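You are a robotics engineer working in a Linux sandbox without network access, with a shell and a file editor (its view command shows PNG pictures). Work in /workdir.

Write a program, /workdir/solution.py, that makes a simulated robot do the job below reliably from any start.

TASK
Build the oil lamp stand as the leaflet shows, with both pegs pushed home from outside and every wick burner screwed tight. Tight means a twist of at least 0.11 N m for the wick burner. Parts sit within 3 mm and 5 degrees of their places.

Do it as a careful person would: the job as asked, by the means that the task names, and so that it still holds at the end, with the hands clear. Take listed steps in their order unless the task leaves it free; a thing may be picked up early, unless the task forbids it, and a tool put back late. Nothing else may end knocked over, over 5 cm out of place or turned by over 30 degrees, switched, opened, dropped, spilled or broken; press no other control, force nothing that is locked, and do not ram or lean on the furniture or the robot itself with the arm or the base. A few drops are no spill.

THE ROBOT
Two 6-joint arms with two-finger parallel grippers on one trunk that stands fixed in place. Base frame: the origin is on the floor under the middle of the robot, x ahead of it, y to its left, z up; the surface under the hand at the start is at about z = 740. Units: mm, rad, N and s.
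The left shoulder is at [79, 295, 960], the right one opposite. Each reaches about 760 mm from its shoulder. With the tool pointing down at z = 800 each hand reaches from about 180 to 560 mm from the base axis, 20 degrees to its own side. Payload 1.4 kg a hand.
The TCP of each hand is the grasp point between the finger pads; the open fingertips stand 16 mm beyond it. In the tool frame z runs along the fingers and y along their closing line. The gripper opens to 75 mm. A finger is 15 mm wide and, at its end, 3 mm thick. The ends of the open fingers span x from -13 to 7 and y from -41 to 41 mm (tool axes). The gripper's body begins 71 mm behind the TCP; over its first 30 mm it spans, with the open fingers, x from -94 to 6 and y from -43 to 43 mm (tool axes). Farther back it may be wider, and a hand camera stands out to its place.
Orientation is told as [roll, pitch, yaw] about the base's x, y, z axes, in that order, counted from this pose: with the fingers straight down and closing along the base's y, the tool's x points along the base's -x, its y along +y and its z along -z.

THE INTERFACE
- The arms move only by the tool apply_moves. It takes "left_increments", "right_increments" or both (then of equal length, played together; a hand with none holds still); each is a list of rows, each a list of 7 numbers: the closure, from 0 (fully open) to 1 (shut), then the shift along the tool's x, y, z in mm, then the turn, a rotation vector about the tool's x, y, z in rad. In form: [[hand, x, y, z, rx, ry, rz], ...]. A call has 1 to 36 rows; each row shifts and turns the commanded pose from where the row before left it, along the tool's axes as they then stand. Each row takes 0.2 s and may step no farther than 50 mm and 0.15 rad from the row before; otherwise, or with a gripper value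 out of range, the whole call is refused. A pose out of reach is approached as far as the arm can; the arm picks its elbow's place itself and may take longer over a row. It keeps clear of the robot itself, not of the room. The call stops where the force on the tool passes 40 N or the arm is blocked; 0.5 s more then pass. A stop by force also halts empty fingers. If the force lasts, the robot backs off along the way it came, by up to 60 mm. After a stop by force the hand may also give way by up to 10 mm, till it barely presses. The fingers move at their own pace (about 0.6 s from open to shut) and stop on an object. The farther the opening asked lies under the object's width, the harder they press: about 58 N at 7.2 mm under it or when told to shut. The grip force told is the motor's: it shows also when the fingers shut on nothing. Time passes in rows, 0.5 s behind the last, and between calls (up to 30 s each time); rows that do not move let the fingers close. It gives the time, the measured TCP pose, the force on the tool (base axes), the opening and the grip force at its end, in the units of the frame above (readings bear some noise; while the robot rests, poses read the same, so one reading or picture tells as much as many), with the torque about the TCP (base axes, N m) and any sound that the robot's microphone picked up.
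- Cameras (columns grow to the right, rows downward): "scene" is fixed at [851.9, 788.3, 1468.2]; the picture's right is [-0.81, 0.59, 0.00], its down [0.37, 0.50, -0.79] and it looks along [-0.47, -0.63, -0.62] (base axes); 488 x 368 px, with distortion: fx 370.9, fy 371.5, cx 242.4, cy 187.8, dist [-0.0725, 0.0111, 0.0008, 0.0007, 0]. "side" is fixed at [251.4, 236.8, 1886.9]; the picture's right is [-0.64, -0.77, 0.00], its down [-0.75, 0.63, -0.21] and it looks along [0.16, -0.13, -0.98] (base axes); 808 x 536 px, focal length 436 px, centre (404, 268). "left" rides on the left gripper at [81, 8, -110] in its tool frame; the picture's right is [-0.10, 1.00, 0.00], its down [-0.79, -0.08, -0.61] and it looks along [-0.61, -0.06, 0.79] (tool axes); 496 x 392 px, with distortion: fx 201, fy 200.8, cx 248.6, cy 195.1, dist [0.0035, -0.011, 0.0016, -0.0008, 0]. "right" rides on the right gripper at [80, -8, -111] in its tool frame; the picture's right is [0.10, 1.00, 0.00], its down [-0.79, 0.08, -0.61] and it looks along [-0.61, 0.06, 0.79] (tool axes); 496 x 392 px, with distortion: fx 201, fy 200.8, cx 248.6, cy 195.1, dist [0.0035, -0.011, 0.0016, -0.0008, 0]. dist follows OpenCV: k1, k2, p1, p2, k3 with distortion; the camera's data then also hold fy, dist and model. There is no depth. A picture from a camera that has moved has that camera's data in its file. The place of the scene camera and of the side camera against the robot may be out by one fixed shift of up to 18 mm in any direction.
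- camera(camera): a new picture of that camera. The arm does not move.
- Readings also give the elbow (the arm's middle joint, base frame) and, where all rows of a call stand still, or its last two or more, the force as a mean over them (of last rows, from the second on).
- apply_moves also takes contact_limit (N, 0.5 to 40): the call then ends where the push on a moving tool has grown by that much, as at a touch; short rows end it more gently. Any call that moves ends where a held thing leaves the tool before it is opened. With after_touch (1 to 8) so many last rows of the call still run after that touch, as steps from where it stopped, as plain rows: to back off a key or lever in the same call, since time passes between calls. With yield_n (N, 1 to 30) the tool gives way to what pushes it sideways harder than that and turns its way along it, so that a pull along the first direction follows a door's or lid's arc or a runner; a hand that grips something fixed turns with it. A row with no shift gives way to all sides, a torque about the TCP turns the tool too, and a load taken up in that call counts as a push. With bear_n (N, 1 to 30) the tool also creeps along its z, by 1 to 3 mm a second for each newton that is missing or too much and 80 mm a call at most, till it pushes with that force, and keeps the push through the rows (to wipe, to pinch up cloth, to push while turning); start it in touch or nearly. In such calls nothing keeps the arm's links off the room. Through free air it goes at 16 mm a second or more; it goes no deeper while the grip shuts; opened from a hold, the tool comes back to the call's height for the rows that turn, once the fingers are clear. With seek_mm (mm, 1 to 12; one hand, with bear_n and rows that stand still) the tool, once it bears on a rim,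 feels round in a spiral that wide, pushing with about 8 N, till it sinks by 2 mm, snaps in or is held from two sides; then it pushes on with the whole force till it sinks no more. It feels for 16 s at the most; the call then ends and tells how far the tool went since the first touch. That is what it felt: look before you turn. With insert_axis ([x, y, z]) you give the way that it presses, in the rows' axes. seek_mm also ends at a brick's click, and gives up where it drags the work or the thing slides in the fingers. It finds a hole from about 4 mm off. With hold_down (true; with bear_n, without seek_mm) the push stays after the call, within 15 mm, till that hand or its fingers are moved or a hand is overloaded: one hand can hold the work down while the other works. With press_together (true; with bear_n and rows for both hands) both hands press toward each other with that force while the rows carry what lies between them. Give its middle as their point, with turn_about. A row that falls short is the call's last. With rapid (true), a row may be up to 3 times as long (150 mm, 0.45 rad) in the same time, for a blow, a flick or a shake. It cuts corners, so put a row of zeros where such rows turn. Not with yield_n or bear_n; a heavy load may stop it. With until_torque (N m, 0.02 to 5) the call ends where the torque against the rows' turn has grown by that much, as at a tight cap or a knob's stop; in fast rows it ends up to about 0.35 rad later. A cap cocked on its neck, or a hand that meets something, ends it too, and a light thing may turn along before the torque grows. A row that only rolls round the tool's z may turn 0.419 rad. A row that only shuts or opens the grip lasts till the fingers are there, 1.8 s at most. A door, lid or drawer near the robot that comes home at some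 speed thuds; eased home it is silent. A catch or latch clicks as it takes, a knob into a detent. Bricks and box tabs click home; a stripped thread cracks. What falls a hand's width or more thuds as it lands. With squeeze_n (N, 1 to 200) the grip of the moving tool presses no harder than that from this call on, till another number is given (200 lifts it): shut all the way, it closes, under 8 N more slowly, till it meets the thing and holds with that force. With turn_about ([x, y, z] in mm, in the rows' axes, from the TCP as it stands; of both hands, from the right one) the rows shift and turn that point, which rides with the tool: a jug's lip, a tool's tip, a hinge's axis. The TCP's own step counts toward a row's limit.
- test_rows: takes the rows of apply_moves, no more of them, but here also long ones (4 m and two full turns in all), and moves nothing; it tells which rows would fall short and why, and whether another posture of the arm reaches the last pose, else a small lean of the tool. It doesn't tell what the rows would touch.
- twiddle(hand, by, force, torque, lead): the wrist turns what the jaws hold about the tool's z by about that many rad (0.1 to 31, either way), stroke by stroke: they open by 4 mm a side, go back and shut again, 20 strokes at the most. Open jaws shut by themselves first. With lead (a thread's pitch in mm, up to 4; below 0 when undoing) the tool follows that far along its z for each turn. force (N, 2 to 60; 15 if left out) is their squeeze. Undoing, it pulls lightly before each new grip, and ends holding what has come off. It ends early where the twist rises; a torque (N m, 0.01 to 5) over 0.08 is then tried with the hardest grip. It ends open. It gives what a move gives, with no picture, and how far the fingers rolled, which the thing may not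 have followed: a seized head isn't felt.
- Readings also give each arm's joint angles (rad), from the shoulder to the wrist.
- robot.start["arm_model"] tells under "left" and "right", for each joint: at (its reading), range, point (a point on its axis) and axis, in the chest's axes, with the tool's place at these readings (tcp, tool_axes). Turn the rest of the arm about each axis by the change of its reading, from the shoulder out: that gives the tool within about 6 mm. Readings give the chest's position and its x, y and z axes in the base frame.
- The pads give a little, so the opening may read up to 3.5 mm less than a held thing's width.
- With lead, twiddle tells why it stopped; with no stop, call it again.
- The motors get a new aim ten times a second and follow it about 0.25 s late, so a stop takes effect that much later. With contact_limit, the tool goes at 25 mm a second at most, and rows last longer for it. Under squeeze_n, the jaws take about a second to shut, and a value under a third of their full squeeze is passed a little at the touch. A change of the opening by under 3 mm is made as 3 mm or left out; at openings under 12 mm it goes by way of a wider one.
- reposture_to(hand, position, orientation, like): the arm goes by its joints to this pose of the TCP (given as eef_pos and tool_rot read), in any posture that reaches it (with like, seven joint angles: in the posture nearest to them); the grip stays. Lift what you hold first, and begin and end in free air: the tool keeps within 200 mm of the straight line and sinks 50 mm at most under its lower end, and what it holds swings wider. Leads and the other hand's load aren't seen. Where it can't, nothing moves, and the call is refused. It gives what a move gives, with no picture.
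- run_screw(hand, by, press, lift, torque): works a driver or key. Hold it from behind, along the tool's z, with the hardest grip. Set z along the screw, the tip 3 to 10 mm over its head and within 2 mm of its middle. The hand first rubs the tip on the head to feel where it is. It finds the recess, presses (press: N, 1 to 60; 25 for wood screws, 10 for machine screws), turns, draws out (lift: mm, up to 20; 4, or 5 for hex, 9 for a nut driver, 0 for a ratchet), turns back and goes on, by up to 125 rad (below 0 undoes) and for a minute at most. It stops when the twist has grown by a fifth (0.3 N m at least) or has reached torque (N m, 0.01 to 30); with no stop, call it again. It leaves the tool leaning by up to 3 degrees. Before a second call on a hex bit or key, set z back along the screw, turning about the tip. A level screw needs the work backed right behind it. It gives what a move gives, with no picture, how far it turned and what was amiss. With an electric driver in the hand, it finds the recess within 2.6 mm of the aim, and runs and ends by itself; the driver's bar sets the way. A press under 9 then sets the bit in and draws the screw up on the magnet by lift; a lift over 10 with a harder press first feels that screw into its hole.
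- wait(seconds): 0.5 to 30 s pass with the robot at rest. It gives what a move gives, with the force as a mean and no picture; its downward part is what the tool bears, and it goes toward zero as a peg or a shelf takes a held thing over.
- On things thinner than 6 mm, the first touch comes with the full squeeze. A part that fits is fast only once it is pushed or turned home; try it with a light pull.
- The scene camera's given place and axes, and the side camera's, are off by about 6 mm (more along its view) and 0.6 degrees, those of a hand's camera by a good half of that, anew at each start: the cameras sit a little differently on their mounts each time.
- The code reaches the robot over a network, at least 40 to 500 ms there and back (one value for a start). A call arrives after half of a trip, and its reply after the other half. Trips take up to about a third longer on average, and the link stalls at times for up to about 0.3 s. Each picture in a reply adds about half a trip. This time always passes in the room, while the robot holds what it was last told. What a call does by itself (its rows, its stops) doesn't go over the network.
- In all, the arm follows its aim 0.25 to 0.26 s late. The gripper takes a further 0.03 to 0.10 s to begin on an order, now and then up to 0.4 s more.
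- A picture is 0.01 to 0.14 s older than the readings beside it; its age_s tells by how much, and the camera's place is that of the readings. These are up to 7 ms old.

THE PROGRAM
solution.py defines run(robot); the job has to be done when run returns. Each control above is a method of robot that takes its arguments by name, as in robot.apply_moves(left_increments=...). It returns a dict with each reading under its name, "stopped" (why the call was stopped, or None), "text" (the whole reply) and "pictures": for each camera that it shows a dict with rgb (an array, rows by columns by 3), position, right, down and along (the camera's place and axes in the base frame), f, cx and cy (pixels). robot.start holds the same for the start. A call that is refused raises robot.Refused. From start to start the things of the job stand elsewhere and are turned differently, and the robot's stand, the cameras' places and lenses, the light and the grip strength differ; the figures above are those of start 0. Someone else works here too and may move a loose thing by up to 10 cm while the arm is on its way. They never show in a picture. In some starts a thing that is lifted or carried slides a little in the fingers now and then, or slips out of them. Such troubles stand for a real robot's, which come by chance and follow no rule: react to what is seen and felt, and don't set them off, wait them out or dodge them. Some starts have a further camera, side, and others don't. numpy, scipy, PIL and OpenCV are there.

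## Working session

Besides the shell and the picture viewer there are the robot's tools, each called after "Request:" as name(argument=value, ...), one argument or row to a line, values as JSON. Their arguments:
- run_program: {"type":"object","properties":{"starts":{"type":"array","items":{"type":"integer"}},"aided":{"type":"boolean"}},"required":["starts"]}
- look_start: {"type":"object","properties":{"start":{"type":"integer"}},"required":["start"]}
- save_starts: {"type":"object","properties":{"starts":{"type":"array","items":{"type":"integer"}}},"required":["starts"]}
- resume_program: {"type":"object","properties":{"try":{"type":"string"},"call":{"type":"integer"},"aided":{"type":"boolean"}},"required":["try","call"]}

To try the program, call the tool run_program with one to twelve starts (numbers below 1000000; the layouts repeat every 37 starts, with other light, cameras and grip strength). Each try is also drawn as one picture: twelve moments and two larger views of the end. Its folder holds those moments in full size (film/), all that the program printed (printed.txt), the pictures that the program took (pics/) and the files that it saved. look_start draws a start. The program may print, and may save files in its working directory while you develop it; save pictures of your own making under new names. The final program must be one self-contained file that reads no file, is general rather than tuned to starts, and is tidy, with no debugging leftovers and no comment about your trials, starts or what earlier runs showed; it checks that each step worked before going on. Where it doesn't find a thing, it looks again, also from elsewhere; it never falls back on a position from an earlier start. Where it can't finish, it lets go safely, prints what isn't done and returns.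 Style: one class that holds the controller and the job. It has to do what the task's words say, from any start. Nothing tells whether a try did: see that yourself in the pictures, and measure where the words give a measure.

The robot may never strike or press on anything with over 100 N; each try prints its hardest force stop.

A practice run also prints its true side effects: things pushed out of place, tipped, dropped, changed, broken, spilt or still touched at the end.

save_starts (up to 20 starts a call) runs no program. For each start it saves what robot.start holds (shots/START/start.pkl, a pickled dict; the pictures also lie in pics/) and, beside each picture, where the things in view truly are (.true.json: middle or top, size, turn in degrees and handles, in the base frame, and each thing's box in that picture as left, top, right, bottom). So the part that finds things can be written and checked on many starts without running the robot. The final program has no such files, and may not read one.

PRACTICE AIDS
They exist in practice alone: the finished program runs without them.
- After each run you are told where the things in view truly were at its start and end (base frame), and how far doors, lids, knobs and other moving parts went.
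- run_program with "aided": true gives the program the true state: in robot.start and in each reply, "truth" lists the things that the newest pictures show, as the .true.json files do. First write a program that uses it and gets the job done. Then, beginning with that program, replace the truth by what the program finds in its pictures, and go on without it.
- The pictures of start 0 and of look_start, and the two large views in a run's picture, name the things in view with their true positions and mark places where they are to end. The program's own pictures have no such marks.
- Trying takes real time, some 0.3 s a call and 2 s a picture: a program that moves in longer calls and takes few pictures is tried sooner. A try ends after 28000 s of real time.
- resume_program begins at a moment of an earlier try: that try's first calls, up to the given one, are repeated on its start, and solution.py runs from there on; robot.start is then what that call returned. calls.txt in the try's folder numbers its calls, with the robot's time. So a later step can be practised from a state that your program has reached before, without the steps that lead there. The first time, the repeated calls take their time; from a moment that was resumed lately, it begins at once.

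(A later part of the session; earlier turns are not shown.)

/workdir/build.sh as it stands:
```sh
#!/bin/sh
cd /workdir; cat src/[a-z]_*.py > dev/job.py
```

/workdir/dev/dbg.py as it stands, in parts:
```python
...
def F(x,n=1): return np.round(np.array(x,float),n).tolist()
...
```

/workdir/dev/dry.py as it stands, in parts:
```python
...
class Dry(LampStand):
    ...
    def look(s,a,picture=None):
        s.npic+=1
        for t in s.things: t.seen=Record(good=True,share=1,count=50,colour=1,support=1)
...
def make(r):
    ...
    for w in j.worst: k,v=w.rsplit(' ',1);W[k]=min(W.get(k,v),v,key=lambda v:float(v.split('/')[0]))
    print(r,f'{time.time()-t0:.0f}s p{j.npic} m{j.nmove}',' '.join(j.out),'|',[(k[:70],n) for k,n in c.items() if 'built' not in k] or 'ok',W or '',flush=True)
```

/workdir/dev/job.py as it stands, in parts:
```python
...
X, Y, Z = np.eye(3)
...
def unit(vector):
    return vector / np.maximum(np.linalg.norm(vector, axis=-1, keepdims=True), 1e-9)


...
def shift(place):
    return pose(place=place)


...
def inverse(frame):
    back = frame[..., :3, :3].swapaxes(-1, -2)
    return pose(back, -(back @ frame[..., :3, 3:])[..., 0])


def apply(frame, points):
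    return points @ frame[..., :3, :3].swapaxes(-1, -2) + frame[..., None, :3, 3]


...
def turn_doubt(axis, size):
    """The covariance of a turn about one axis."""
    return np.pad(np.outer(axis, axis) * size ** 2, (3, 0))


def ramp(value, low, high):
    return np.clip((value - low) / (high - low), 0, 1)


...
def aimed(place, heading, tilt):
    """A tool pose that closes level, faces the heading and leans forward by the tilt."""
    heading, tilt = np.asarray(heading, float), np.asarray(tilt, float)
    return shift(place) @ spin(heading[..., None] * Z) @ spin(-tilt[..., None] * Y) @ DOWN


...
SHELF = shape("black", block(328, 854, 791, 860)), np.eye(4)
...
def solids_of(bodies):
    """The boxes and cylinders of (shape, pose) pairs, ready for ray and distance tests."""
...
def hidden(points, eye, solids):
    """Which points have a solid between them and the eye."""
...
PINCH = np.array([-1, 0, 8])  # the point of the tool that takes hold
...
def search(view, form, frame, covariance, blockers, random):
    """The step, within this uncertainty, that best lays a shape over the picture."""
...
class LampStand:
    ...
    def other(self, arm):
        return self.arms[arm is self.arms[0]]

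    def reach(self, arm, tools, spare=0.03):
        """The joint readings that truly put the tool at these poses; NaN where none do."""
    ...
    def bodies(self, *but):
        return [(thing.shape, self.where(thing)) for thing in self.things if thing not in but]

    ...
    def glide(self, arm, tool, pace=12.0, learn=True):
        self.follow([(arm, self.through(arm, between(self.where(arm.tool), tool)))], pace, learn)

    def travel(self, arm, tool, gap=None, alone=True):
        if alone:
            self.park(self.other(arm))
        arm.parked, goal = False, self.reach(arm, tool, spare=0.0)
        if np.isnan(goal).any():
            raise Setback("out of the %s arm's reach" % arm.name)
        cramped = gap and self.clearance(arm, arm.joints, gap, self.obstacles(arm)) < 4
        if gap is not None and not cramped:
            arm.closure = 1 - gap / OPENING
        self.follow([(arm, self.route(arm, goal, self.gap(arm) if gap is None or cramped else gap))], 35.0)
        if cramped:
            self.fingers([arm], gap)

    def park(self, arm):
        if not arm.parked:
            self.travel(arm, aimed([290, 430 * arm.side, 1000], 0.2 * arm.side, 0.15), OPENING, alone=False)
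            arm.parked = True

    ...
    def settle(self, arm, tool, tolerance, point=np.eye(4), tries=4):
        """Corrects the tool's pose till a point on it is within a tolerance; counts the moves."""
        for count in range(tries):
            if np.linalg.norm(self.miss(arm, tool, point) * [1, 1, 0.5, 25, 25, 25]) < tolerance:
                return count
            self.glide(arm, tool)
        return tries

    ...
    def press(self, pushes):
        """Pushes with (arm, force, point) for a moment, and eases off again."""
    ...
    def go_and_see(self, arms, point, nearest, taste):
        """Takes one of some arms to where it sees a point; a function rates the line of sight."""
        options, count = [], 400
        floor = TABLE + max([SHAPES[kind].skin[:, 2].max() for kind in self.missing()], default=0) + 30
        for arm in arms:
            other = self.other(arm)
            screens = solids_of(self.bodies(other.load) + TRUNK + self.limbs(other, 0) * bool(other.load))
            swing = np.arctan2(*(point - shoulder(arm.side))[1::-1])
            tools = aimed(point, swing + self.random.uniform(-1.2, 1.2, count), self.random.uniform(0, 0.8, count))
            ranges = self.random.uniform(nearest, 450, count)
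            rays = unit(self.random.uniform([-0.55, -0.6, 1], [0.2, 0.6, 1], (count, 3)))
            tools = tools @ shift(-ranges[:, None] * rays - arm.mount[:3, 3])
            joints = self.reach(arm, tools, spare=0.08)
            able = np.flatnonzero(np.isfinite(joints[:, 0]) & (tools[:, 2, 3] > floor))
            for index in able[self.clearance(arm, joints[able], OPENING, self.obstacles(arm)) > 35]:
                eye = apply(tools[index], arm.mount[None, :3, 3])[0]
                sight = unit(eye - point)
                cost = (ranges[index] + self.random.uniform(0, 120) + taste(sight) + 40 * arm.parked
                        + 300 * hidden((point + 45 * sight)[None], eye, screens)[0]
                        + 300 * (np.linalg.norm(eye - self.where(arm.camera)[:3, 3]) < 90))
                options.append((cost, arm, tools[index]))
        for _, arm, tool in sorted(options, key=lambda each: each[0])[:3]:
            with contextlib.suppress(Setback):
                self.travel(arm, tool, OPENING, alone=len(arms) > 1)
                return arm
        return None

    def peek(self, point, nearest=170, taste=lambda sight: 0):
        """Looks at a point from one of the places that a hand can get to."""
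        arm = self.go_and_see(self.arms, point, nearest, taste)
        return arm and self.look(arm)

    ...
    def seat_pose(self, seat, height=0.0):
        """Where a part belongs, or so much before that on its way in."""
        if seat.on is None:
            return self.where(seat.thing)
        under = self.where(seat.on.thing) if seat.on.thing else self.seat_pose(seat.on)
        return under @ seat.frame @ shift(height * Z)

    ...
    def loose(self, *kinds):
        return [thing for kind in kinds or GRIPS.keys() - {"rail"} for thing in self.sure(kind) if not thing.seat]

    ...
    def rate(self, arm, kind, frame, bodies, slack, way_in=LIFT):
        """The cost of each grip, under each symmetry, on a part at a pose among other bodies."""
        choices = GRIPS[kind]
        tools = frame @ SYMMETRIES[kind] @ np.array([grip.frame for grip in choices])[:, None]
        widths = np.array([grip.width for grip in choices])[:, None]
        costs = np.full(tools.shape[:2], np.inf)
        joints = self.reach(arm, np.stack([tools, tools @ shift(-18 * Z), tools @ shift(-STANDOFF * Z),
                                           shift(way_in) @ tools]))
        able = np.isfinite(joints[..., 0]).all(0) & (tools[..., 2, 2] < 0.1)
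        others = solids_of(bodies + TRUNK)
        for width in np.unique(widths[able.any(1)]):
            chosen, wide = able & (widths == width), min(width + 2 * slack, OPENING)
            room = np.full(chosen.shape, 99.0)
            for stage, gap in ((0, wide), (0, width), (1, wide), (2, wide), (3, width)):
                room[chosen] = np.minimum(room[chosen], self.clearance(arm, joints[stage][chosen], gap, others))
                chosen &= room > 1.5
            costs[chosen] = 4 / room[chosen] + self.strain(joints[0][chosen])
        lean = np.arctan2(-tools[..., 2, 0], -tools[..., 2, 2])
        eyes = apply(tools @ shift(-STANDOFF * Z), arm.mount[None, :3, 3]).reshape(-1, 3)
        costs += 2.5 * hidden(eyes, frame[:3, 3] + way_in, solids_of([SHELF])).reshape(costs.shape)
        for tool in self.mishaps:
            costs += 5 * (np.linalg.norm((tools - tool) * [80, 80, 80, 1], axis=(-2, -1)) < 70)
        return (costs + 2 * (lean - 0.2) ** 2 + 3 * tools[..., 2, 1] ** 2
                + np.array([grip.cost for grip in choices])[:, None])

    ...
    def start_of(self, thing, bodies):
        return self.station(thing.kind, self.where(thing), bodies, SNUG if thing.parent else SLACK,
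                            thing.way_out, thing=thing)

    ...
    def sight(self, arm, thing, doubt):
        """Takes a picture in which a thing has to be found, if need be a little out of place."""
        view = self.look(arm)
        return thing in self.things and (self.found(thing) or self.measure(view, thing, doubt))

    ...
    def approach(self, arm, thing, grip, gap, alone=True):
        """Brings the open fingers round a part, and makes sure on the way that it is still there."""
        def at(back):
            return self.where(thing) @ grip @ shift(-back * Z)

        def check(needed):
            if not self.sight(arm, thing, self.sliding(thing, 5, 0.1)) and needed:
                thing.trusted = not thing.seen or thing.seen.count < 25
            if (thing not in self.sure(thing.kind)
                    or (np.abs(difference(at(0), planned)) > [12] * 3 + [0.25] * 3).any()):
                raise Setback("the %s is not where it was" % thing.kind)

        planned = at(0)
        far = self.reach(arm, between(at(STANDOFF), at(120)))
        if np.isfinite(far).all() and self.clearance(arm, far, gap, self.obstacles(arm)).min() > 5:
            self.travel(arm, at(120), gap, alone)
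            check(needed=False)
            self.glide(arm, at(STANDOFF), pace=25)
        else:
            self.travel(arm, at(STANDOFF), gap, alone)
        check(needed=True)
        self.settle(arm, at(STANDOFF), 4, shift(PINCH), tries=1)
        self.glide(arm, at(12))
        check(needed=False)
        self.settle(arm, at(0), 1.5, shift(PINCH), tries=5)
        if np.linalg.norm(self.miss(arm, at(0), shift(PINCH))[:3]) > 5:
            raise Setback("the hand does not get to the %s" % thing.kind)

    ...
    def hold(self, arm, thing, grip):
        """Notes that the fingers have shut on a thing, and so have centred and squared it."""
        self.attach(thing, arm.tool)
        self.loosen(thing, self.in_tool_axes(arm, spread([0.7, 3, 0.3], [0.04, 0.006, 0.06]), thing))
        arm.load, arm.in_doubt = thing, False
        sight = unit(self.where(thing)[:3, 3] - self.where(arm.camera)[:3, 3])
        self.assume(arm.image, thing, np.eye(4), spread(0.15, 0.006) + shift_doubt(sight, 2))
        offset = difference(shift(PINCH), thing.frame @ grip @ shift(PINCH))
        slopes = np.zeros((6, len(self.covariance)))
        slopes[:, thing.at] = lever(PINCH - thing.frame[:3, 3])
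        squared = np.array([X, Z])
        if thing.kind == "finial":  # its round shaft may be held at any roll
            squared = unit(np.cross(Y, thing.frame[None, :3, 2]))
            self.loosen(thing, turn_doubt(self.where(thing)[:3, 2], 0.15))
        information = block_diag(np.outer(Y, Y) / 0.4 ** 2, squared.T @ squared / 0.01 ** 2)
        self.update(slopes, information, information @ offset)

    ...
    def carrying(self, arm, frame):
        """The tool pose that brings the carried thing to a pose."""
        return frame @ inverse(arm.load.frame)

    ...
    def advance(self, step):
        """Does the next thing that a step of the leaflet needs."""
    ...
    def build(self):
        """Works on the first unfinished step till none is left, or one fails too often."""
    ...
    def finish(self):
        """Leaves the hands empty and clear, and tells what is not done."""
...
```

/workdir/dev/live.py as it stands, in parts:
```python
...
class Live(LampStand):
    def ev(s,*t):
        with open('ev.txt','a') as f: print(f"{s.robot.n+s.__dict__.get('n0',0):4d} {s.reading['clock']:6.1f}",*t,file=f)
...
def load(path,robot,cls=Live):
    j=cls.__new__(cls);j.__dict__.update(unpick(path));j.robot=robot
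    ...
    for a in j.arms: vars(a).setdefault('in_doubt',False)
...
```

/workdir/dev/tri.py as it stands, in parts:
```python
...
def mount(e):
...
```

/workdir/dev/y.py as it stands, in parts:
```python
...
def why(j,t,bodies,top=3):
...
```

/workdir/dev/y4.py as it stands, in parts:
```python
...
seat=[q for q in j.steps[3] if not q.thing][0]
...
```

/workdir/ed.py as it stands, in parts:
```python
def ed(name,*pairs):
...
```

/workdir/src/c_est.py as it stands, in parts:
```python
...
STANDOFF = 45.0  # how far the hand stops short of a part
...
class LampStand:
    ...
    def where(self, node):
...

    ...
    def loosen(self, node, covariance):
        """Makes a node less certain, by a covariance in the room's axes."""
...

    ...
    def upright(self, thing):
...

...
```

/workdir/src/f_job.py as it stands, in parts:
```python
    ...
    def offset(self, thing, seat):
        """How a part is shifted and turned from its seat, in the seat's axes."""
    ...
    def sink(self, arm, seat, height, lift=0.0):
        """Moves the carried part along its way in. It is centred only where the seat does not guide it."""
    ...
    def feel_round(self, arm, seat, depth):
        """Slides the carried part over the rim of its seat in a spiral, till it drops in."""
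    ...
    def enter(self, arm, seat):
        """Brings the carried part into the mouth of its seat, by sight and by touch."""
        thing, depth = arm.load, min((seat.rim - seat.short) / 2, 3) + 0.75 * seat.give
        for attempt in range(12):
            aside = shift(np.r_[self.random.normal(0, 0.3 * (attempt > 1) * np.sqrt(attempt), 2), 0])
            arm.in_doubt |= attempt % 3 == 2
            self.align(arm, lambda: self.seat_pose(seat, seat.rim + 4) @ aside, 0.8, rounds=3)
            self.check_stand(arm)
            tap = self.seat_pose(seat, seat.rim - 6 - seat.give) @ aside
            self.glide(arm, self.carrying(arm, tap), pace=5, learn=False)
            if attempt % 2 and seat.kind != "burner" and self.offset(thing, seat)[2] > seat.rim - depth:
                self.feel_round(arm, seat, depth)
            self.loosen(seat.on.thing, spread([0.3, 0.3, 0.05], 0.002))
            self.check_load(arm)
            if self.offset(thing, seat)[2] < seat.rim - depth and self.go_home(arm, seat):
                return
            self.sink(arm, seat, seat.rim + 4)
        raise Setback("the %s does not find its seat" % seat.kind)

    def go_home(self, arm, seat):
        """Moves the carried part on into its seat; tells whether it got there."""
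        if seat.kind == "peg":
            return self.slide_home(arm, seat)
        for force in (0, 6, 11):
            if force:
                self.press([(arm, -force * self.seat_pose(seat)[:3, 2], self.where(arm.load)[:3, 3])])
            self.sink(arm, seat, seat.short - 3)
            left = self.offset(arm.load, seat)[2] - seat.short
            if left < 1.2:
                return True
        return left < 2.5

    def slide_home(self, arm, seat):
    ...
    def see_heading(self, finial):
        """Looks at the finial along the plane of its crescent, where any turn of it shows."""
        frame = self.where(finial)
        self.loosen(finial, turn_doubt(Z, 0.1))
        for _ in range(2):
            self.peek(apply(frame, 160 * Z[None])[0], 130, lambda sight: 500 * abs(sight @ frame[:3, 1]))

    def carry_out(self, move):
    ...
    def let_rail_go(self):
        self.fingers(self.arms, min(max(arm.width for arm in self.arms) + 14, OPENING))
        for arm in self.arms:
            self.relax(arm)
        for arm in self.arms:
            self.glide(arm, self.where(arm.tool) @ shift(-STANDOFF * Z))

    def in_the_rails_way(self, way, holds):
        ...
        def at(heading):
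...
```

```bash
cd /workdir && awk '/MOVE finial.*seat/{f=1} f' runs/034_start116/ev.txt | grep -v " CK \|relax" | sed 's/\.0\([],]\)/\1/g' | cut -c1-170 | sed -n '1,62p'; grep -h "WITNESS" runs/034_*/ev.txt | awk '{print $4,$5,$6,$7,$8,$9,$10}' | tr -d '[],' | awk '{d=sqrt($2*$2+$3*$3+$4*$4); if(d>4) print}'; grep -h " wit " runs/034_*/ev.txt | awk '{print $4, substr($5,1,6)}' | sort | uniq -c
```

```text
1152 2234.3 MOVE finial[521, 20, 740] right -> seat [402, -68, 825] w 14 tilt 30 30
1154 2238.9   look r check>sight 6/0  
1156 2241.6   look r check>sight 7/0  
1158 2244.4   look r check>sight 6/0  
1160 2248.6   shut [12.9] [14]
1161 2248.6   look r carry_out>pick 5/0   load finial sup0.90 n105 col0.93 w0.35 step[0, 0.6, -1.5, 0.2, 0.2, 9.5]
1164 2251.6   look r pick>check_load 6/0   load finial sup0.90 n118 col0.95 w0.50 step[0.6, 0.9, 0.6, 0.3, -0.1, 1.6]
1166 2257.5   look r align>check_load 7/0   load finial sup0.77 n87 col0.98 w0.47 step[0.1, 0.1, -0, -0, -0, -0.5]
1170 2270.3   wit True sup0.99 n66 w0.94
1173 2281.7   look r align>witness 6/0   load finial sup0.76 n86 col0.98 w0.31 step[0.7, 0.1, -0.2, -0, -0.3, -0.3]
1173 2281.7   WITNESS finial [1.9, 0.1, 1.7, -0, 0.7, 0]
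1178 2287.5   look r align>check_load 6/0   load finial sup0.75 n72 col0.94 w0.32 step[0.7, 0.1, 0, -0.1, -0.4, -0.4]
1183 2292.7   look r align>check_load 5/0   load finial sup0.74 n79 col0.96 w0.32 step[0.4, 0.1, 0.1, -0.1, -0.1, -0.6]
1188 2300.1   tap rim 12 [0.4, 0.5, 15.6] [-1, 1.2, 8.7, 0.2, 0.2, -0] up 0
1189 2300.1   look r enter>check_load 6/0   load finial sup0.68 n70 col0.97 w0.37 step[-0.1, 0.1, 0.2, -0, 0.2, -0.4]
1190 2302.6   sink -3.0 0 [-0.8, 1.5, 8.7, 0.3, 0.3, -0.4] [7.6, -2.5, 7.5, -0.4, -1.3, -0.3] [0.2, 0.5, 8.2]
1192 2305.6   press [(6, -0.7)] []
1193 2307.6   sink -3.0 0 [8.4, -2.3, 8.2, -0.3, -1.5, -0.3] [16.6, -5, 6.9, -0.8, -2.9, -0.2] [1.4, 0.5, 8.9]
1195 2310.6   press [(11, -0.4)] []
1196 2312.5   sink -3.0 0 [16.7, -5.5, 7.4, -0.9, -3.1, -0.3] [23.7, -7.3, 6.3, -1.1, -4.2, -0.2] [-0.2, -0.1, 8.7]
1197 2314.5   sink 16 0 [23.7, -7.3, 6.3, -1.1, -4.2, -0.2] [23, -5.8, 13.7, -0.7, -4.2, -0.3] [-1.1, 0.5, -1.8]
1198 2314.5   look r align>check_load 5/0   load finial sup0.79 n84 col0.92 w0.29 step[-0.8, -0.1, 0.2, -0, 0.3, 0.4]
1203 2320.3   look r align>check_load 6/0   load finial sup0.68 n78 col0.94 w0.32 step[-0.5, -0, 0.1, -0, 0.2, 0.1]
1208 2325.6   look r align>check_load 4/1 ['chimney:0.38/0.96/0.40/b0.0']  load finial sup0.63 n80 col0.91 w0.30 step[-0.5, -0.1, 0.2, -0, 0.2, 0.1]
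1213 2333.0   tap rim 12 [2, 1.1, 16.3] [2.8, -2.2, 8.1, -0.4, -0.4, 0.1] up 0
1214 2333.0   look r enter>check_load 5/1 ['chimney:0.49/0.96/0.41/b0.0']  load finial sup0.70 n68 col0.90 w0.31 step[-0.6, -0.1, 0.3, -0, 0.3, 0.2]
1215 2335.5   sink -3.0 0 [3.5, -1.7, 8.3, -0.4, -0.5, 0.2] [7.5, -2.6, 6.6, -0.6, -1.2, 0.3] [1.1, 0.5, 7.5]
1217 2338.5   press [(6, -0.3)] []
1218 2340.4   sink -3.0 0 [7.4, -2.8, 6.9, -0.6, -1.2, 0.3] [12, -4, 5.9, -0.8, -2, 0.4] [0.9, 1.5, 9]
1220 2343.4   press [(11, -0.4)] []
1221 2345.2   sink -3.0 0 [11.9, -4.6, 6.3, -0.9, -2.1, 0.3] [14.9, -5.2, 5.5, -1, -2.5, 0.4] [-0.5, 0.5, 7.8]
1222 2347.2   sink 16 0 [14.9, -5.2, 5.5, -1, -2.5, 0.4] [13.5, -1.3, 12.6, -0.3, -2.5, 0.4] [-0.6, 1.5, -2.8]
1223 2347.2   look r align>check_load 5/0   load finial sup0.53 n80 col0.88 w0.30 step[-0.6, -0.1, 0.2, -0, 0.2, -0.1]
1227 2357.1   wit True sup0.64 n43 w0.65
1230 2366.3   look r align>witness 6/0   load finial sup0.52 n117 col0.84 w0.40 step[-0.5, 0.1, -0.6, -0, 0.3, -0.3]
1230 2366.3   WITNESS finial [29.1, 0.5, -16.4, -0.2, 18.3, 0.4]
1235 2376.0   look r align>check_load 8/0   load finial sup0.71 n73 col0.94 w0.38 step[0.2, -0.1, -0, -0.2, -0.2, 0]
1236 2378.8   tap rim 12 [-0.6, 0.1, 15.8] [-2, -1.9, 7.2, -0.1, 0.3, -0.1] up 0
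1237 2378.8   look r enter>check_load 6/0   load finial sup0.74 n60 col0.91 w0.39 step[0.1, -0.1, 0.2, -0.1, -0.1, -0.1]
1238 2381.3   sink -3.0 0 [-2, -2.3, 7.7, -0.3, 0.4, -0.2] [-0.5, -4.5, 2.6, -0.5, 0.3, -0.2] [-0.6, -0.3, 5.9]
1240 2384.3   press [(6, -0.2)] []
1241 2385.9   sink -3.0 0 [0.4, -4, 2.8, -0.5, 0.2, -0] [1.2, -6.2, 2.4, -0.7, -0, -0.1] [-0.2, -0.2, 5.9]
1243 2388.8   press [(11, -0.2)] []
1244 2390.4   sink -3.0 0 [1.1, -6.5, 2.6, -0.9, -0.2, -0.1] [2.2, -7.3, 2.6, -1, -0.4, 0] [-1.6, -0.2, 4.5]
1245 2392.6   sink 16 0 [2.2, -7.3, 2.6, -1, -0.4, 0] [-1.3, -0.9, 11.7, -0.1, 0.1, -0.1] [-1.9, 0.9, -2.2]
1246 2392.6   look r align>check_load 6/0   load finial sup0.76 n65 col0.94 w0.32 step[0.1, -0, 0.2, -0.1, -0.1, -0.1]
1252 2398.7   look r align>check_load 4/0   load finial sup0.76 n71 col0.94 w0.32 step[0.1, -0.1, 0.3, -0.1, -0.1, -0.1]
1256 2402.9   look r align>check_load 7/0   load finial sup0.77 n68 col0.97 w0.37 step[0, 0, 0.3, -0.1, -0.1, -0.1]
1257 2405.5   tap rim 12 [-2.1, 0.1, 15.5] [0.6, -2.9, 7.4, -0.5, -0.2, 0.1] up 0
1258 2405.5   look r enter>check_load 5/0   load finial sup0.78 n58 col0.94 w0.32 step[-0, -0.1, 0.2, -0.1, -0, -0.1]
1259 2408.1   sink -3.0 0 [0.4, -3.8, 7.5, -0.7, -0.2, 0.1] [2.4, -7.1, 2.8, -1.2, -0.7, 0] [-0.6, 0.2, 6.1]
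1261 2411.0   press [(6, -0.2)] []
1262 2412.6   sink -3.0 0 [2.6, -7.1, 3, -1.2, -0.8, -0] [4.4, -10.5, 3, -1.9, -1.2, 0] [-1.1, -0.4, 4.6]
1264 2415.6   press [(11, -0.2)] []
1265 2417.2   sink -3.0 0 [4.2, -10.7, 3.2, -1.9, -1.3, -0.2] [6.1, -13.3, 3.1, -2.4, -1.6, -0.1] [-0.5, -0.2, 3.4]
1266 2419.4   sink 16 0 [6.1, -13.3, 3.1, -2.4, -1.6, -0.1] [5.1, -11.2, 14.6, -2.1, -1.5, -0] [-0.9, 0.5, -2.8]
1267 2419.4   look r align>check_load 5/1 ['chimney:0.50/1.00/0.36/b0.0']  load finial sup0.83 n66 col0.95 w0.32 step[0.1, 0, 0.2, -0.1, -0.1, -0]
1272 2425.0   look r align>check_load 5/0   load finial sup0.79 n71 col0.95 w0.33 step[0.1, 0, 0.3, -0, -0.1, -0.1]
1277 2430.3   look r align>check_load 5/0   load finial sup0.78 n72 col0.98 w0.32 step[0.3, 0, 0.3, -0, -0.1, -0]
1282 2437.8   tap rim 12 [0.6, -0.9, 17] [0.6, 1.8, 5.8, -0.1, -0, 0] up 0
1283 2437.8   look r enter>check_load 7/0   load finial sup0.76 n59 col0.94 w0.39 step[0.2, -0.1, 0.3, -0.1, -0.1, -0.1]
1284 2440.2   sink -3.0 0 [0.2, 1, 6.1, -0.2, 0.1, -0] [2.1, -0.3, -1.7, -0.4, -0.2, 0.2] [0.3, -0.6, 2.1]
finial 29.1 0.5 -16.4 -0.2 18.3 0.4
yellow 2.0 -0.1 5.9 -0.0 1.5 0.0
yellow -2.7 -0.1 -4.5 -0.0 -1.4 0.0
      1 False sup0.4
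      1 False sup0.6
      2 True sup0.6
      6 True sup0.7
     15 True sup0.8
     29 True sup0.9
      6 True sup1.0
```

```bash
cd /workdir && cat > dev/z1.py <<'E'
import re,glob,collections,sys
R=collections.defaultdict(list)
for f in sorted(glob.glob('/workdir/runs/03[34]_*/ev.txt')):
    kind=None;seq=None
    for l in open(f):
        m=re.search(r'MOVE (\w+)\[',l)
        if m: kind=m[1]
        v=[[float(x) for x in a.split(',')] for a in re.findall(r'\[([-\d., ]+)\]',l)]
        if '  tap rim' in l:
            seq=[f[-12:-7].strip('art'),round(v[1][2])];R[kind].append(seq)
        elif '  feel' in l and seq: seq.append('f%d'%round(v[1][2]))
        elif '  sink' in l and seq:
            h=float(l.split()[3])
            if h<9.5 : seq.append('s%.1f'%v[1][2])
            else: seq.append('X');seq=None
        elif 'confirm' in l and 'look' not in l: seq=None
for k,S in R.items():
    if k=='peg': continue
    ok=[s for s in S if s[-1]!='X'];print(k,len(S),'taps',len(ok),'ok; ok with press:',[' '.join(map(str,s[1:])) for s in ok if sum(str(x)[0]=='s' for x in s[2:])>1 ])
    print('   failed:',[' '.join(map(str,s[1:-1])) for s in S if s[-1]=='X'])
E
./py dev/z1.py
```

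```text
Traceback (most recent call last):
  File "/workdir/dev/z1.py", line 8, in <module>
    v=[[float(x) for x in a.split(',')] for a in re.findall(r'\[([-\d., ]+)\]',l)]
        ~~~~~^^^
ValueError: could not convert string to float: '164   0'
```

```bash
cd /workdir && sed -i "s/for x in a.split(',')\]/for x in a.replace(',',' ').split()]/" dev/z1.py && ./py dev/z1.py
```

```text
post 54 taps 40 ok; ok with press: ['19 s4.2 s-0.0', '18 s1.7 s1.6 s1.6', '17 s1.2 s1.6 s1.4', '15 s1.5 s1.5 s1.9', '15 s1.8 s1.8 s1.8', '15 s2.0 s2.2 s2.0', '16 s1.3 s1.1', '17 s1.6 s1.4 s1.4', '17 s1.2 s1.1', '15 s1.2 s1.4 s0.8', '16 s1.6 s1.3 s1.4', '16 s1.3 s1.3 s1.0']
   failed: ['24', '18', '22', '23', '24 f24', '20', '21', '21', '22', '21', '20', '21', '23', '21']
yellow 40 taps 34 ok; ok with press: ['4 s1.2 s1.0', '4 s2.1 s1.1', '10 f6 s3.1 s0.3']
   failed: ['10', '10', '10', '12', '9', '12']
green 46 taps 34 ok; ok with press: ['5 s2.1 s2.2 s2.1', '7 s3.1 s2.8 s1.9', '5 s2.1 s1.4 s1.1', '4 s3.0 s2.6 s2.3', '7 s1.6 s1.8 s1.1']
   failed: ['7 s3.2 s2.9 s2.8', '13 f14', '10', '6 s3.4 s3.4 s3.1', '6 s3.4 s3.3 s2.7', '5 s3.9 s4.0 s2.7', '9', '11', '9', '11', '10', '11']
burner 78 taps 68 ok; ok with press: []
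   failed: ['10', '10', '8', '8', '8', '9', '8', '9', '8', '7']
chimney 77 taps 68 ok; ok with press: ['8 s1.4 s1.3 s0.9', '8 s1.3 s-1.9', '8 s2.0 s0.2']
   failed: ['12', '12', '12', '13', '13', '11', '14', '7 s1.9 s3.1 s2.6', '12']
finial 58 taps 20 ok; ok with press: ['9 s2.4 s1.8 s1.9', '13 f9 s1.2 s0.5', '8 s2.6 s0.3', '7 s1.7 s-0.4']
   failed: ['12', '12 f13', '10', '10 f12', '10', '11 f12', '10', '12', '13 f11', '14', '11', '12 f13', '12', '13', '13 f10', '9', '13 f10', '13', '15 f11', '14', '15 f11', '16', '16 f10', '8 s3.3 s3.4 s3.3', '15 f11', '9', '9', '11', '11', '9 s7.5 s6.9 s6.3', '8 s6.6 s5.9 s5.5', '7 s2.6 s2.4 s2.6', '7 s2.8 s3.0 s3.1', '12', '12', '12', '10', '12']
```

```bash
cd /workdir && cat ed.py && cat dev/mk.py && python3 - <<'E'
from ed import ed
ed('e',
'''        joints = self.reach(arm, np.stack([tools, tools @ shift(-18 * Z), tools @ shift(-STANDOFF * Z),
                                           shift(way_in) @ tools]))
        able =''','''        joints = self.reach(arm, np.stack([tools, tools @ shift(-18 * Z), tools @ shift(-STANDOFF * Z),
                                           shift(way_in) @ tools]))
        cramped = np.isnan(joints[2, ..., 0]) & (kind == "peg")  # the fingers soon clear a peg
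        joints[2][cramped] = joints[1][cramped]
        able =''',
'''        eyes = apply(tools @ shift(-STANDOFF * Z), arm.mount[None, :3, 3]).reshape(-1, 3)
        costs += 2.5 * hidden(eyes, frame[:3, 3] + way_in, solids_of([SHELF])).reshape(costs.shape)
''','''        eyes = apply(tools[np.isfinite(costs)] @ shift(-STANDOFF * Z), arm.mount[None, :3, 3])[:, 0]
        costs[np.isfinite(costs)] += 2.5 * hidden(eyes, frame[:3, 3] + way_in, others)
''',
'''        return (costs + 2 * (lean - 0.2) ** 2 + 3 * tools[..., 2, 1] ** 2
''','''        return (costs + 2 * (lean - 0.2) ** 2 + 3 * tools[..., 2, 1] ** 2 + 2 * cramped
''',
'''        else:
            self.travel(arm, at(STANDOFF), gap, alone)
        check(needed=True)
        self.settle(arm, at(STANDOFF), 4, shift(PINCH), tries=1)
''','''        else:
            self.travel(arm, self.behind(arm, at(0)), gap, alone)
        check(needed=True)
        self.settle(arm, self.behind(arm, at(0)), 4, shift(PINCH), tries=1)
''',
'''        self.glide(arm, self.where(arm.tool) @ shift(-STANDOFF * Z))
        return self.sight''','''        self.back_off(arm)
        return self.sight''',
'''            squared = unit(np.cross(Y, thing.frame[None, :3, 2]))
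            self.loosen(thing, turn_doubt(self.where(thing)[:3, 2], 0.15))
''','''            squared = unit(np.cross(Y, thing.frame[None, :3, 2]))
            self.loosen(thing, turn_doubt(self.where(thing)[:3, 2], 0.15 * (not self.upright(thing))))
''',
'''        options, count = [], 400
''','''        options, count, steepest = [], 700, 0.8 + 0.6 * ramp(point[2], 800, 950)
''',
'''            tools = aimed(point, swing + self.random.uniform(-1.2, 1.2, count), self.random.uniform(0, 0.8, count))
''','''            tools = aimed(point, swing + self.random.uniform(-1.2, 1.2, count),
                          self.random.uniform(0, steepest, count))
''')
ed('d','''    def travel(self, arm, tool, gap=None, alone=True):
''','''    def behind(self, arm, tool):
        """The tool pose drawn back by the standoff, or by as much of it as the arm reaches."""
        tools = tool @ shift(-np.linspace(STANDOFF, 0, 10)[:, None] * Z)
        return tools[np.isfinite(self.reach(arm, tools, spare=0.01)[:, 0]).argmax()]

    def back_off(self, arm):
        self.glide(arm, self.behind(arm, self.where(arm.tool)))

    def travel(self, arm, tool, gap=None, alone=True):
''')
ed('f',
'''                self.feel_round(arm, seat, depth)
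''','''                self.feel_round(arm, seat, depth)
                self.sink(arm, seat, seat.rim - 6 - seat.give)
''',
'''            if self.offset(thing, seat)[2] < seat.rim - depth and self.go_home(arm, seat):
                return
''','''            if self.offset(thing, seat)[2] < seat.rim - depth:
                if self.go_home(arm, seat):
                    return
                arm.in_doubt = True
''',
('''        for force in (0, 6, 11):
            if force:''','''        return left < 2.5
'''),
'''        if seat.kind == "finial":  # a hard push beside the hole would swivel it in the fingers
            self.sink(arm, seat, seat.rim - 10)
            if self.offset(arm.load, seat)[2] > seat.rim / 2:
                return False
        for force in (0, 6, 11):
            if force:
                self.press([(arm, -force * self.seat_pose(seat)[:3, 2], self.where(arm.load)[:3, 3])])
            self.sink(arm, seat, seat.short - 3)
            step = self.offset(arm.load, seat)
            if np.hypot(*step[:2]) > 4.5 + seat.play:
                return False
            if step[2] < seat.short + 1.2:
                return True
        return step[2] < seat.short + (2.5 if seat.short else 4)
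''',
('''        """Looks at the finial along the plane''','''abs(sight @ frame[:3, 1]))
'''),
'''        """Looks closely at the crescent, aslant from either side, where any turn of it shows."""
        frame = self.where(finial)
        self.loosen(finial, turn_doubt(Z, 0.15))
        for side in (1, -1):
            self.peek(apply(frame, 160 * Z[None])[0], 120,
                      lambda sight: 400 * np.hypot(sight @ frame[:3, 0] - 0.55 * side, sight[2] - 0.55))
''',
'''        for arm in self.arms:
            self.glide(arm, self.where(arm.tool) @ shift(-STANDOFF * Z))
''','''        for arm in self.arms:
            self.back_off(arm)
''',
'''                self.glide(arm, self.where(arm.tool) @ shift(-STANDOFF * Z))
''','''                self.back_off(arm)
''')
E
./build.sh; sed -n '/def go_home/,/def slide_home/p;/def see_heading/,/def carry_out/p' src/f_job.py; ./py dev/y4.py 034_start137 272 | tail -22 | cut -c1-170 | grep -v "stops inf"
```

```text
def ed(name,*pairs):
    import glob
    p=glob.glob(f'/workdir/src/{name}*.py')[0];s=open(p).read()
    for a,b in zip(pairs[::2],pairs[1::2]):
        if isinstance(a,tuple): i=s.index(a[0]);k=s.index(a[1],i+1);s=s[:i]+b+s[k:]
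        else:
            assert s.count(a)==1,(s.count(a),a);s=s.replace(a,b)
    open(p,'w').write(s)
"""solution.py = job + embedded instrumentation (one file)"""
import ast
src=open('/workdir/dev/dbg.py').read();want={'overlay','Tap','startno','F','D','txt','kinds'}
parts=[ast.get_source_segment(src,n) for n in ast.parse(src).body if getattr(n,'name','') in want]
live=open('/workdir/dev/live.py').read().replace('from dbg import *','import sys,pickle,time')
open('/workdir/solution.py','w').write(open('/workdir/dev/job.py').read()+'\n\n'+'\n'.join(parts)+'\n'+live)
    def go_home(self, arm, seat):
        """Moves the carried part on into its seat; tells whether it got there."""
        if seat.kind == "peg":
            return self.slide_home(arm, seat)
        if seat.kind == "finial":  # a hard push beside the hole would swivel it in the fingers
            self.sink(arm, seat, seat.rim - 10)
            if self.offset(arm.load, seat)[2] > seat.rim / 2:
                return False
        for force in (0, 6, 11):
            if force:
                self.press([(arm, -force * self.seat_pose(seat)[:3, 2], self.where(arm.load)[:3, 3])])
            self.sink(arm, seat, seat.short - 3)
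            step = self.offset(arm.load, seat)
            if np.hypot(*step[:2]) > 4.5 + seat.play:
                return False
            if step[2] < seat.short + 1.2:
                return True
        return step[2] < seat.short + (2.5 if seat.short else 4)
        return left < 2.5

    def slide_home(self, arm, seat):
    def see_heading(self, finial):
        """Looks closely at the crescent, aslant from either side, where any turn of it shows."""
        frame = self.where(finial)
        self.loosen(finial, turn_doubt(Z, 0.15))
        for side in (1, -1):
            self.peek(apply(frame, 160 * Z[None])[0], 120,
                      lambda sight: 400 * np.hypot(sight @ frame[:3, 0] - 0.55 * side, sight[2] - 0.55))
abs(sight @ frame[:3, 1]))

    def carry_out(self, move):Traceback (most recent call last):
  File "/workdir/dev/y4.py", line 1, in <module>
    from y import *
  File "/workdir/dev/y.py", line 1, in <module>
    from dry import *
  File "/workdir/dev/dry.py", line 1, in <module>
    from dbg import *
  File "/workdir/dev/dbg.py", line 2, in <module>
    from job import *
  File "/workdir/dev/job.py", line 2021
    abs(sight @ frame[:3, 1]))
                             ^
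SyntaxError: unmatched ')'
```

```bash
cd /workdir && python3 - <<'E'
from ed import ed
ed('f','''        return left < 2.5

    def slide''','''
    def slide''','''abs(sight @ frame[:3, 1]))

''','''
''','''            if np.hypot(*step[:2]) > 4.5 + seat.play:
                return False
            if step[2] < seat.short + 1.2:
                return True
''','''            if step[2] < seat.short + 1.2:
                return True
            if np.hypot(*step[:2]) > 4.5 + seat.play:
                return False
''')
E
./build.sh; ./py dev/y4.py 034_start137 272 | tail -26 | cut -c1-170 | grep -v "stops inf"; cat > dev/z2.py <<'E'
import re,glob,collections,numpy as np
R=collections.defaultdict(list)
for f in sorted(glob.glob('/workdir/runs/03[34]_*/ev.txt')):
    for l in open(f):
        m=re.search(r'MOVE (\w+)\[',l)
        if m: kind=m[1]
        if '  sink' in l and float(l.split()[3])<4 and kind!='peg':
            v=[[float(x) for x in a.replace(',',' ').split()] for a in re.findall(r'\[([-\d., ]+)\]',l)]
            R[kind].append((round(float(np.hypot(*v[1][:2])),1),v[1][2]))
for k,S in R.items(): print(k,len(S),sorted(S)[-6:])
E
./py dev/z2.py
```

```text
   (4.4, 0, 223, 16, ([590.0, -215.0, 844.0], [0.68, 0.73, -0.0], [-0.73, 0.68, 0.0], [-0.16, 1.14, 1.79, -1.38, 0.57, 1.58], []))
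   (4.4, 0, 62, 16, ([586.0, -217.0, 844.0], [0.54, 0.84, -0.0], [-0.84, 0.54, 0.0], [-0.18, 1.18, 1.65, -1.29, 0.38, 1.58], []))
[  inf 10.89] [ 0 20]
[inf inf]
[('chimney', np.True_), ('chimney', np.True_), ('chimney', np.True_), ('chimney', np.True_), ('finial', np.True_), ('burner', np.True_), ('burner', np.True_), ('burner', 
64 [(310.0, -330.0), (310.0, -160.0), (320.0, -350.0), (320.0, -310.0), (320.0, -180.0), (320.0, -150.0), (340.0, -360.0), (340.0, -300.0), (340.0, -190.0), (340.0, -140.
77 [-3.5, 0.0, 47.0] [0.8, 0.0, -0.6] [-0.6, 0.0, -0.8] 13.4 [-0.16, 1.12, 1.86, -1.43, 0.63, 1.58] start inf stops 4.3 low 3.4
78 [-3.5, 0.0, 47.0] [0.83, 0.0, -0.56] [-0.56, 0.0, -0.83] 13.6 [-0.15, 1.1, 1.9, -1.46, 0.69, 1.58] start inf stops 4.1 low 3.6
158 [-1.5, 0.0, 47.0] [0.83, 0.0, -0.56] [-0.56, 0.0, -0.83] 13.1 [-0.15, 1.11, 1.89, -1.46, 0.69, 1.58] start inf stops 5.0 low 1.6
post 61 [(1.8, 1.0), (2.1, 0.6), (2.1, 1.3), (2.6, 4.2), (2.9, -0.0), (3.3, 0.5)]
yellow 37 [(2.2, 0.3), (2.3, -0.5), (2.3, 0.5), (2.5, -1.3), (3.4, 2.1), (5.5, 1.1)]
green 56 [(2.5, 3.0), (2.6, 3.1), (2.7, -0.2), (2.8, 2.8), (2.9, 4.0), (4.3, 1.9)]
burner 68 [(1.8, 5.7), (1.8, 6.0), (1.8, 6.5), (1.9, 5.9), (2.2, 4.8), (2.8, 5.6)]
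chimney 75 [(2.2, 0.2), (2.3, 2.6), (2.4, 0.4), (2.8, -0.5), (2.9, 3.1), (3.3, 1.9)]
finial 40 [(11.4, 3.0), (12.6, 5.9), (14.6, 3.1), (15.8, 5.5), (17.3, 6.9), (24.8, 6.3)]
```

```bash
cd /workdir && cat > dev/z3.py <<'E'
from dry import *
class V(Dry):
    def witness(s,a):
        a.in_doubt=False
        if a.load.kind not in('finial','post'): return
        t,o,c=a.load,s.other(a),s.where(a.tool)[:3,1];p=s.where(t)[:3,3]
        if s.go_and_see([o],p,170,lambda sight:-400*abs(sight@c)):
            e=s.where(o.camera)[:3,3]-p;s.out.append(f'[w{np.linalg.norm(e):.0f} {abs(unit(e)@c):.2f}]')
        else: s.out.append('[nowit]')
        s.park(o)
    def peek(s,p,nearest=170,taste=lambda x:0):
        a=s.go_and_see(s.arms,p,nearest,taste)
        if a:
            e=s.where(a.camera)[:3,3]-p;s.look(a)
            if nearest==120: s.out.append(f'[h{np.linalg.norm(e):.0f} {F(unit(e)@s.seat_pose(s.steps[2][0])[:3,:3],1)}]')
        else: s.out.append('[nopeek]')
        return a and 1
    def insert(s,a,seat):
        if seat.kind=='finial':
            T=s.carrying(a,s.seat_pose(seat,16));e=(inverse(s.seat_pose(seat))@T@a.mount)[:3,3];s.out.append(f'[eye{F(e,0)} z{-a.load.frame[2,3]:.0f} t{np.degrees(np.arccos(-T[2,2])):.0f}]'.replace('.0',''))
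        super().insert(a,seat)
import dry,io,collections
dry.Dry=V
for r in eval(sys.argv[1]):
    j=make(r);t0=time.time();b=io.StringIO()
    try:
        with contextlib.redirect_stdout(b): j.build();j.finish()
    except Exception: traceback.print_exc()
    c=collections.Counter(b.getvalue().strip().split('\n'));W={}
    for w in j.worst: k,v=w.rsplit(' ',1);W[k]=min(W.get(k,v),v,key=lambda v:float(v.split('/')[0]))
    print(r,f'{time.time()-t0:.0f}s',' '.join(o for o in j.out if o[0]=='[' or '*' in o or o[:2] in('fi','pe')),'|',[(k[:70],n) for k,n in c.items() if 'built' not in k] or 'ok',W or '',flush=True)
E
(./py dev/z3.py "[26,22,3,4,5]" > v/z3a.txt 2>&1 &); ./py dev/z3.py "[0,8,10,15,21]" > v/z3b.txt 2>&1; sleep 20; cat v/z3a.txt v/z3b.txt
```

```text
26 62s yeR* [w387 0.83] fiR* [w361 0.87] peL peR* peR fiR [eye[8, -143, 95] z-53 t60] [w271 0.88] [h152 [0.5, -0.8, 0.4]] [h250 [-0.3, -0.9, 0.3]] | ok {'fit_rail>approach>settle>glide:rail': '-8.2/105', 'fit_rail>let_rail_go>back_off>glide:rail': '-8.1/126'}
22 39s [w328 0.90] [w362 0.75] peL peR* peR fiR [eye[-8, 119, 24] z-8 t90] [w238 0.73] [h126 [0.6, 0.5, 0.6]] [h123 [-0.4, 0.7, 0.6]] | ok 
3 30s [w328 0.90] [w338 0.88] peL peR fiR [eye[-8, 144, 95] z-53 t60] [w279 0.83] [h133 [0.3, 0.9, 0.3]] [h143 [-0.5, 0.7, 0.5]] | ok 
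4 37s [w328 0.86] [w272 0.68] peL peR fiR* fiR [eye[-8, 144, 95] z-53 t60] [w397 0.83] [h132 [0.3, 0.8, 0.5]] [h134 [-0.6, 0.7, 0.4]] | ok 
0 32s [w363 0.85] [w347 0.80] peL peR fiR [eye[-8, 143, 95] z-53 t60] [w389 0.83] [h133 [0.3, 0.9, 0.4]] [h129 [-0.7, 0.5, 0.6]] | ok 
8 52s [w340 0.83] [w347 0.61] peL* peL peL* peL | [('Setback: the chimney is not found', 12), ('Not done: chimney, finial', 1)] {'insert>travel:peg': '-0.3/267', 'insert>enter>align>settle>glide:peg': '-1.2/271', 'push_pegs>travel:push': '-1.0/295', 'push_pegs>glide:push': '-1.0/289'}
10 32s [w432 0.81] [w323 0.84] peL peL fiR [eye[-8, 144, 95] z-53 t60] [w419 0.85] [h174 [-0.3, 0.8, 0.5]] [h166 [-0.9, 0.1, 0.4]] | ok 
15 32s [w369 0.90] [w340 0.81] peR peL fiR [eye[-7, 143, 95] z-53 t60] [w370 0.82] [h136 [0.4, 0.7, 0.5]] [h134 [-0.5, 0.5, 0.7]] | ok {'pick>approach>glide:green': '0.0/503'}
21 35s [w363 0.87] [w274 0.89] peR peL fiR [eye[-8, 144, 95] z-53 t60] [w432 0.87] [h180 [0.1, 0.8, 0.5]] [h166 [-0.5, 0.7, 0.5]] | ok 
```

```bash
cd /workdir && python3 - <<'E'
from ed import ed
ed('f','''        arm.in_doubt |= seat.kind in ("post", "finial")  # the hand's own camera sees these end on
''','''        arm.in_doubt |= seat.kind in ("post", "finial") and tool[2, 2] < -0.7  # its camera sees them end on
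''')
E
./build.sh; cat > dev/z4.py <<'E'
from y import *
j=make(8);j.advance(j.steps[0])
print([(t.kind,F(j.where(t)[:3,3],0)) for t in j.things if t.kind in('chimney','base')])
for t in j.loose('chimney'):
    st=j.start_of(t,j.bodies(t));s2=j.start_of(t,j.bodies(*j.loose()));print(F(j.where(t)[:3,3],0),st.best.min(1).round(1),s2.best.min(1).round(1))
    if np.isinf(s2.best.min()): why(j,t,j.bodies(*j.loose()),3)
E
./py dev/z4.py; ls -la v/lay*.pkl | awk '{print $6,$7,$8,$9}' | tr '\n' ';'
```

```text
[('base', [398.0, 112.0, 740.0]), ('chimney', [212.0, -110.0, 740.0]), ('chimney', [522.0, 195.0, 740.0]), ('chimney', [556.0, -182.0, 740.0]), ('chimney', [758.0, 687.0, 740.0])]
[212.0, -110.0, 740.0] [0.7 0.5] [0.7 0.5]
[522.0, 195.0, 740.0] [0.5 2. ] [0.5 2. ]
[556.0, -182.0, 740.0] [2.6 0.3] [2.5 0.3]
[758.0, 687.0, 740.0] [inf inf] [inf inf]
  left reach by stage [ 0  0 13  0] all 0
  right reach by stage [0 0 0 0] all 0
Dec 31 07:51 v/lay0.pkl;Dec 30 23:53 v/lay1.pkl;Dec 31 07:51 v/lay10.pkl;Dec 30 23:53 v/lay11.pkl;Dec 30 23:53 v/lay14.pkl;Dec 31 07:51 v/lay15.pkl;Dec 31 03:46 v/lay18.pkl;Dec 31 01:29 v/lay2.pkl;Dec 31 07:51 v/lay21.pkl;Dec 31 07:51 v/lay22.pkl;Dec 31 07:51 v/lay25.pkl;Dec 31 07:51 v/lay26.pkl;Dec 31 03:47 v/lay27.pkl;Dec 30 23:53 v/lay28.pkl;Dec 31 07:51 v/lay3.pkl;Dec 31 03:47 v/lay31.pkl;Dec 30 23:53 v/lay33.pkl;Dec 31 07:51 v/lay36.pkl;Dec 31 07:51 v/lay4.pkl;Dec 31 07:51 v/lay5.pkl;Dec 31 01:29 v/lay6.pkl;Dec 31 03:47 v/lay7.pkl;Dec 31 07:51 v/lay8.pkl;
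```

```bash
cd /workdir && grep -n "chimney\|survey\|map" runs/034_start119/ev.txt | grep -v "  look" | cut -c1-150 | head -20; ls runs/034_start119/pics | head -30 | tr '\n' ' '; ./py - <<'E'
import pickle,glob,numpy as np
for f in sorted(glob.glob('/workdir/runs/034_*/lay.pkl')):
    T=pickle.load(open(f,'rb'))[2];print(f[-20:-8],[np.round(p[:2,3]).astype(int).tolist() for k,p in T if k=='chimney'])
E
```

```text
2:  34   40.2   LOSE chimney[663.0, -108.0, 759.0] weed
4:  34   11.1   LOSE chimney[615.0, 23.0, 759.0] weed
5:  34   17.9   LOSE chimney[841.0, -587.0, 759.0] weed
6:  34   17.9   LOSE chimney[618.0, 20.0, 759.0] weed
7:  34   45.7   LOSE chimney[623.0, -46.0, 740.0] weed
8:  34   49.5   LOSE chimney[625.0, 80.0, 759.0] weed
9:  34   65.2 map [141   5]
11:  36   86.8 survey 19 missing []
37:  72  168.7   LOSE chimney[629.0, 118.0, 759.0] weed
40:  77  186.8   LOSE chimney[760.0, 634.0, 740.0] weed
46:  86  208.0   LOSE chimney[738.0, 663.0, 759.0] weed
49:  89  213.3   LOSE chimney[760.0, 690.0, 740.0] weed
53:  93  222.9   missing ['chimney']
59:  99  230.3   LOSE chimney[712.0, -585.0, 759.0] weed
68: 120  271.3   LOSE chimney[623.0, 36.0, 759.0] weed
485:1025 2159.3 MOVE chimney[557.0, -182.0, 740.0] right -> seat [397.0, -13.0, 866.0] w 38 tilt 20 20
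499:1050 2205.0   confirm chimney [1.5, -1.2, 0.6, 1.2, -0.5, 0.0] [1.5, -1.7, 0.2, 0.3, -0.1, 0.0]
501:1050 2205.0 MOVE chimney[218.0, 293.0, 740.0] left -> seat [397.0, 238.0, 866.0] w 38 tilt 0 1
509:1066 2241.8   SLID chimney [0.3, 0.8, -8.4] 0.57
514:1071 2258.7   WITNESS chimney [0.2, -0.1, 0.1, -0.0, -0.5, -0.0]
000_left.json 000_left.png 000_right.json 000_right.png 000_scene.json 000_scene.png 000_side.json 000_side.png 004_left.json 004_left.png 006_left.json 006_left.png 009_left.json 009_left.png 011_left.json 011_left.png 014_left.json 014_left.png 016_left.json 016_left.png 019_left.json 019_left.png 021_left.json 021_left.png 025_right.json 025_right.png 028_right.json 028_right.png 030_right.json 030_right.png 034_start111 [[506, 346], [339, -377], [668, 82], [764, -261]]
034_start114 [[552, 433], [516, 210], [353, -334], [640, -246]]
034_start115 [[281, -238], [652, 151], [574, 249], [707, -409]]
034_start116 [[318, 232], [515, 265], [298, -350], [465, -462]]
034_start119 [[212, -110], [522, 195], [556, -182], [758, 687]]
034_start121 [[419, 454], [371, -379], [585, -57], [239, 517]]
034_start132 [[446, 370], [336, 533], [342, -223], [244, -190]]
034_start133 [[334, -255], [531, 185], [502, -238], [215, 470]]
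034_start136 [[479, 236], [588, 86], [359, -443], [413, -298]]
034_start137 [[378, 340], [525, 385], [453, -263], [405, -200]]
034_start147 [[446, 264], [489, 356], [661, -264], [559, -377]]
/034_start15 [[398, 442], [404, -328], [597, -224], [406, 309]]
```

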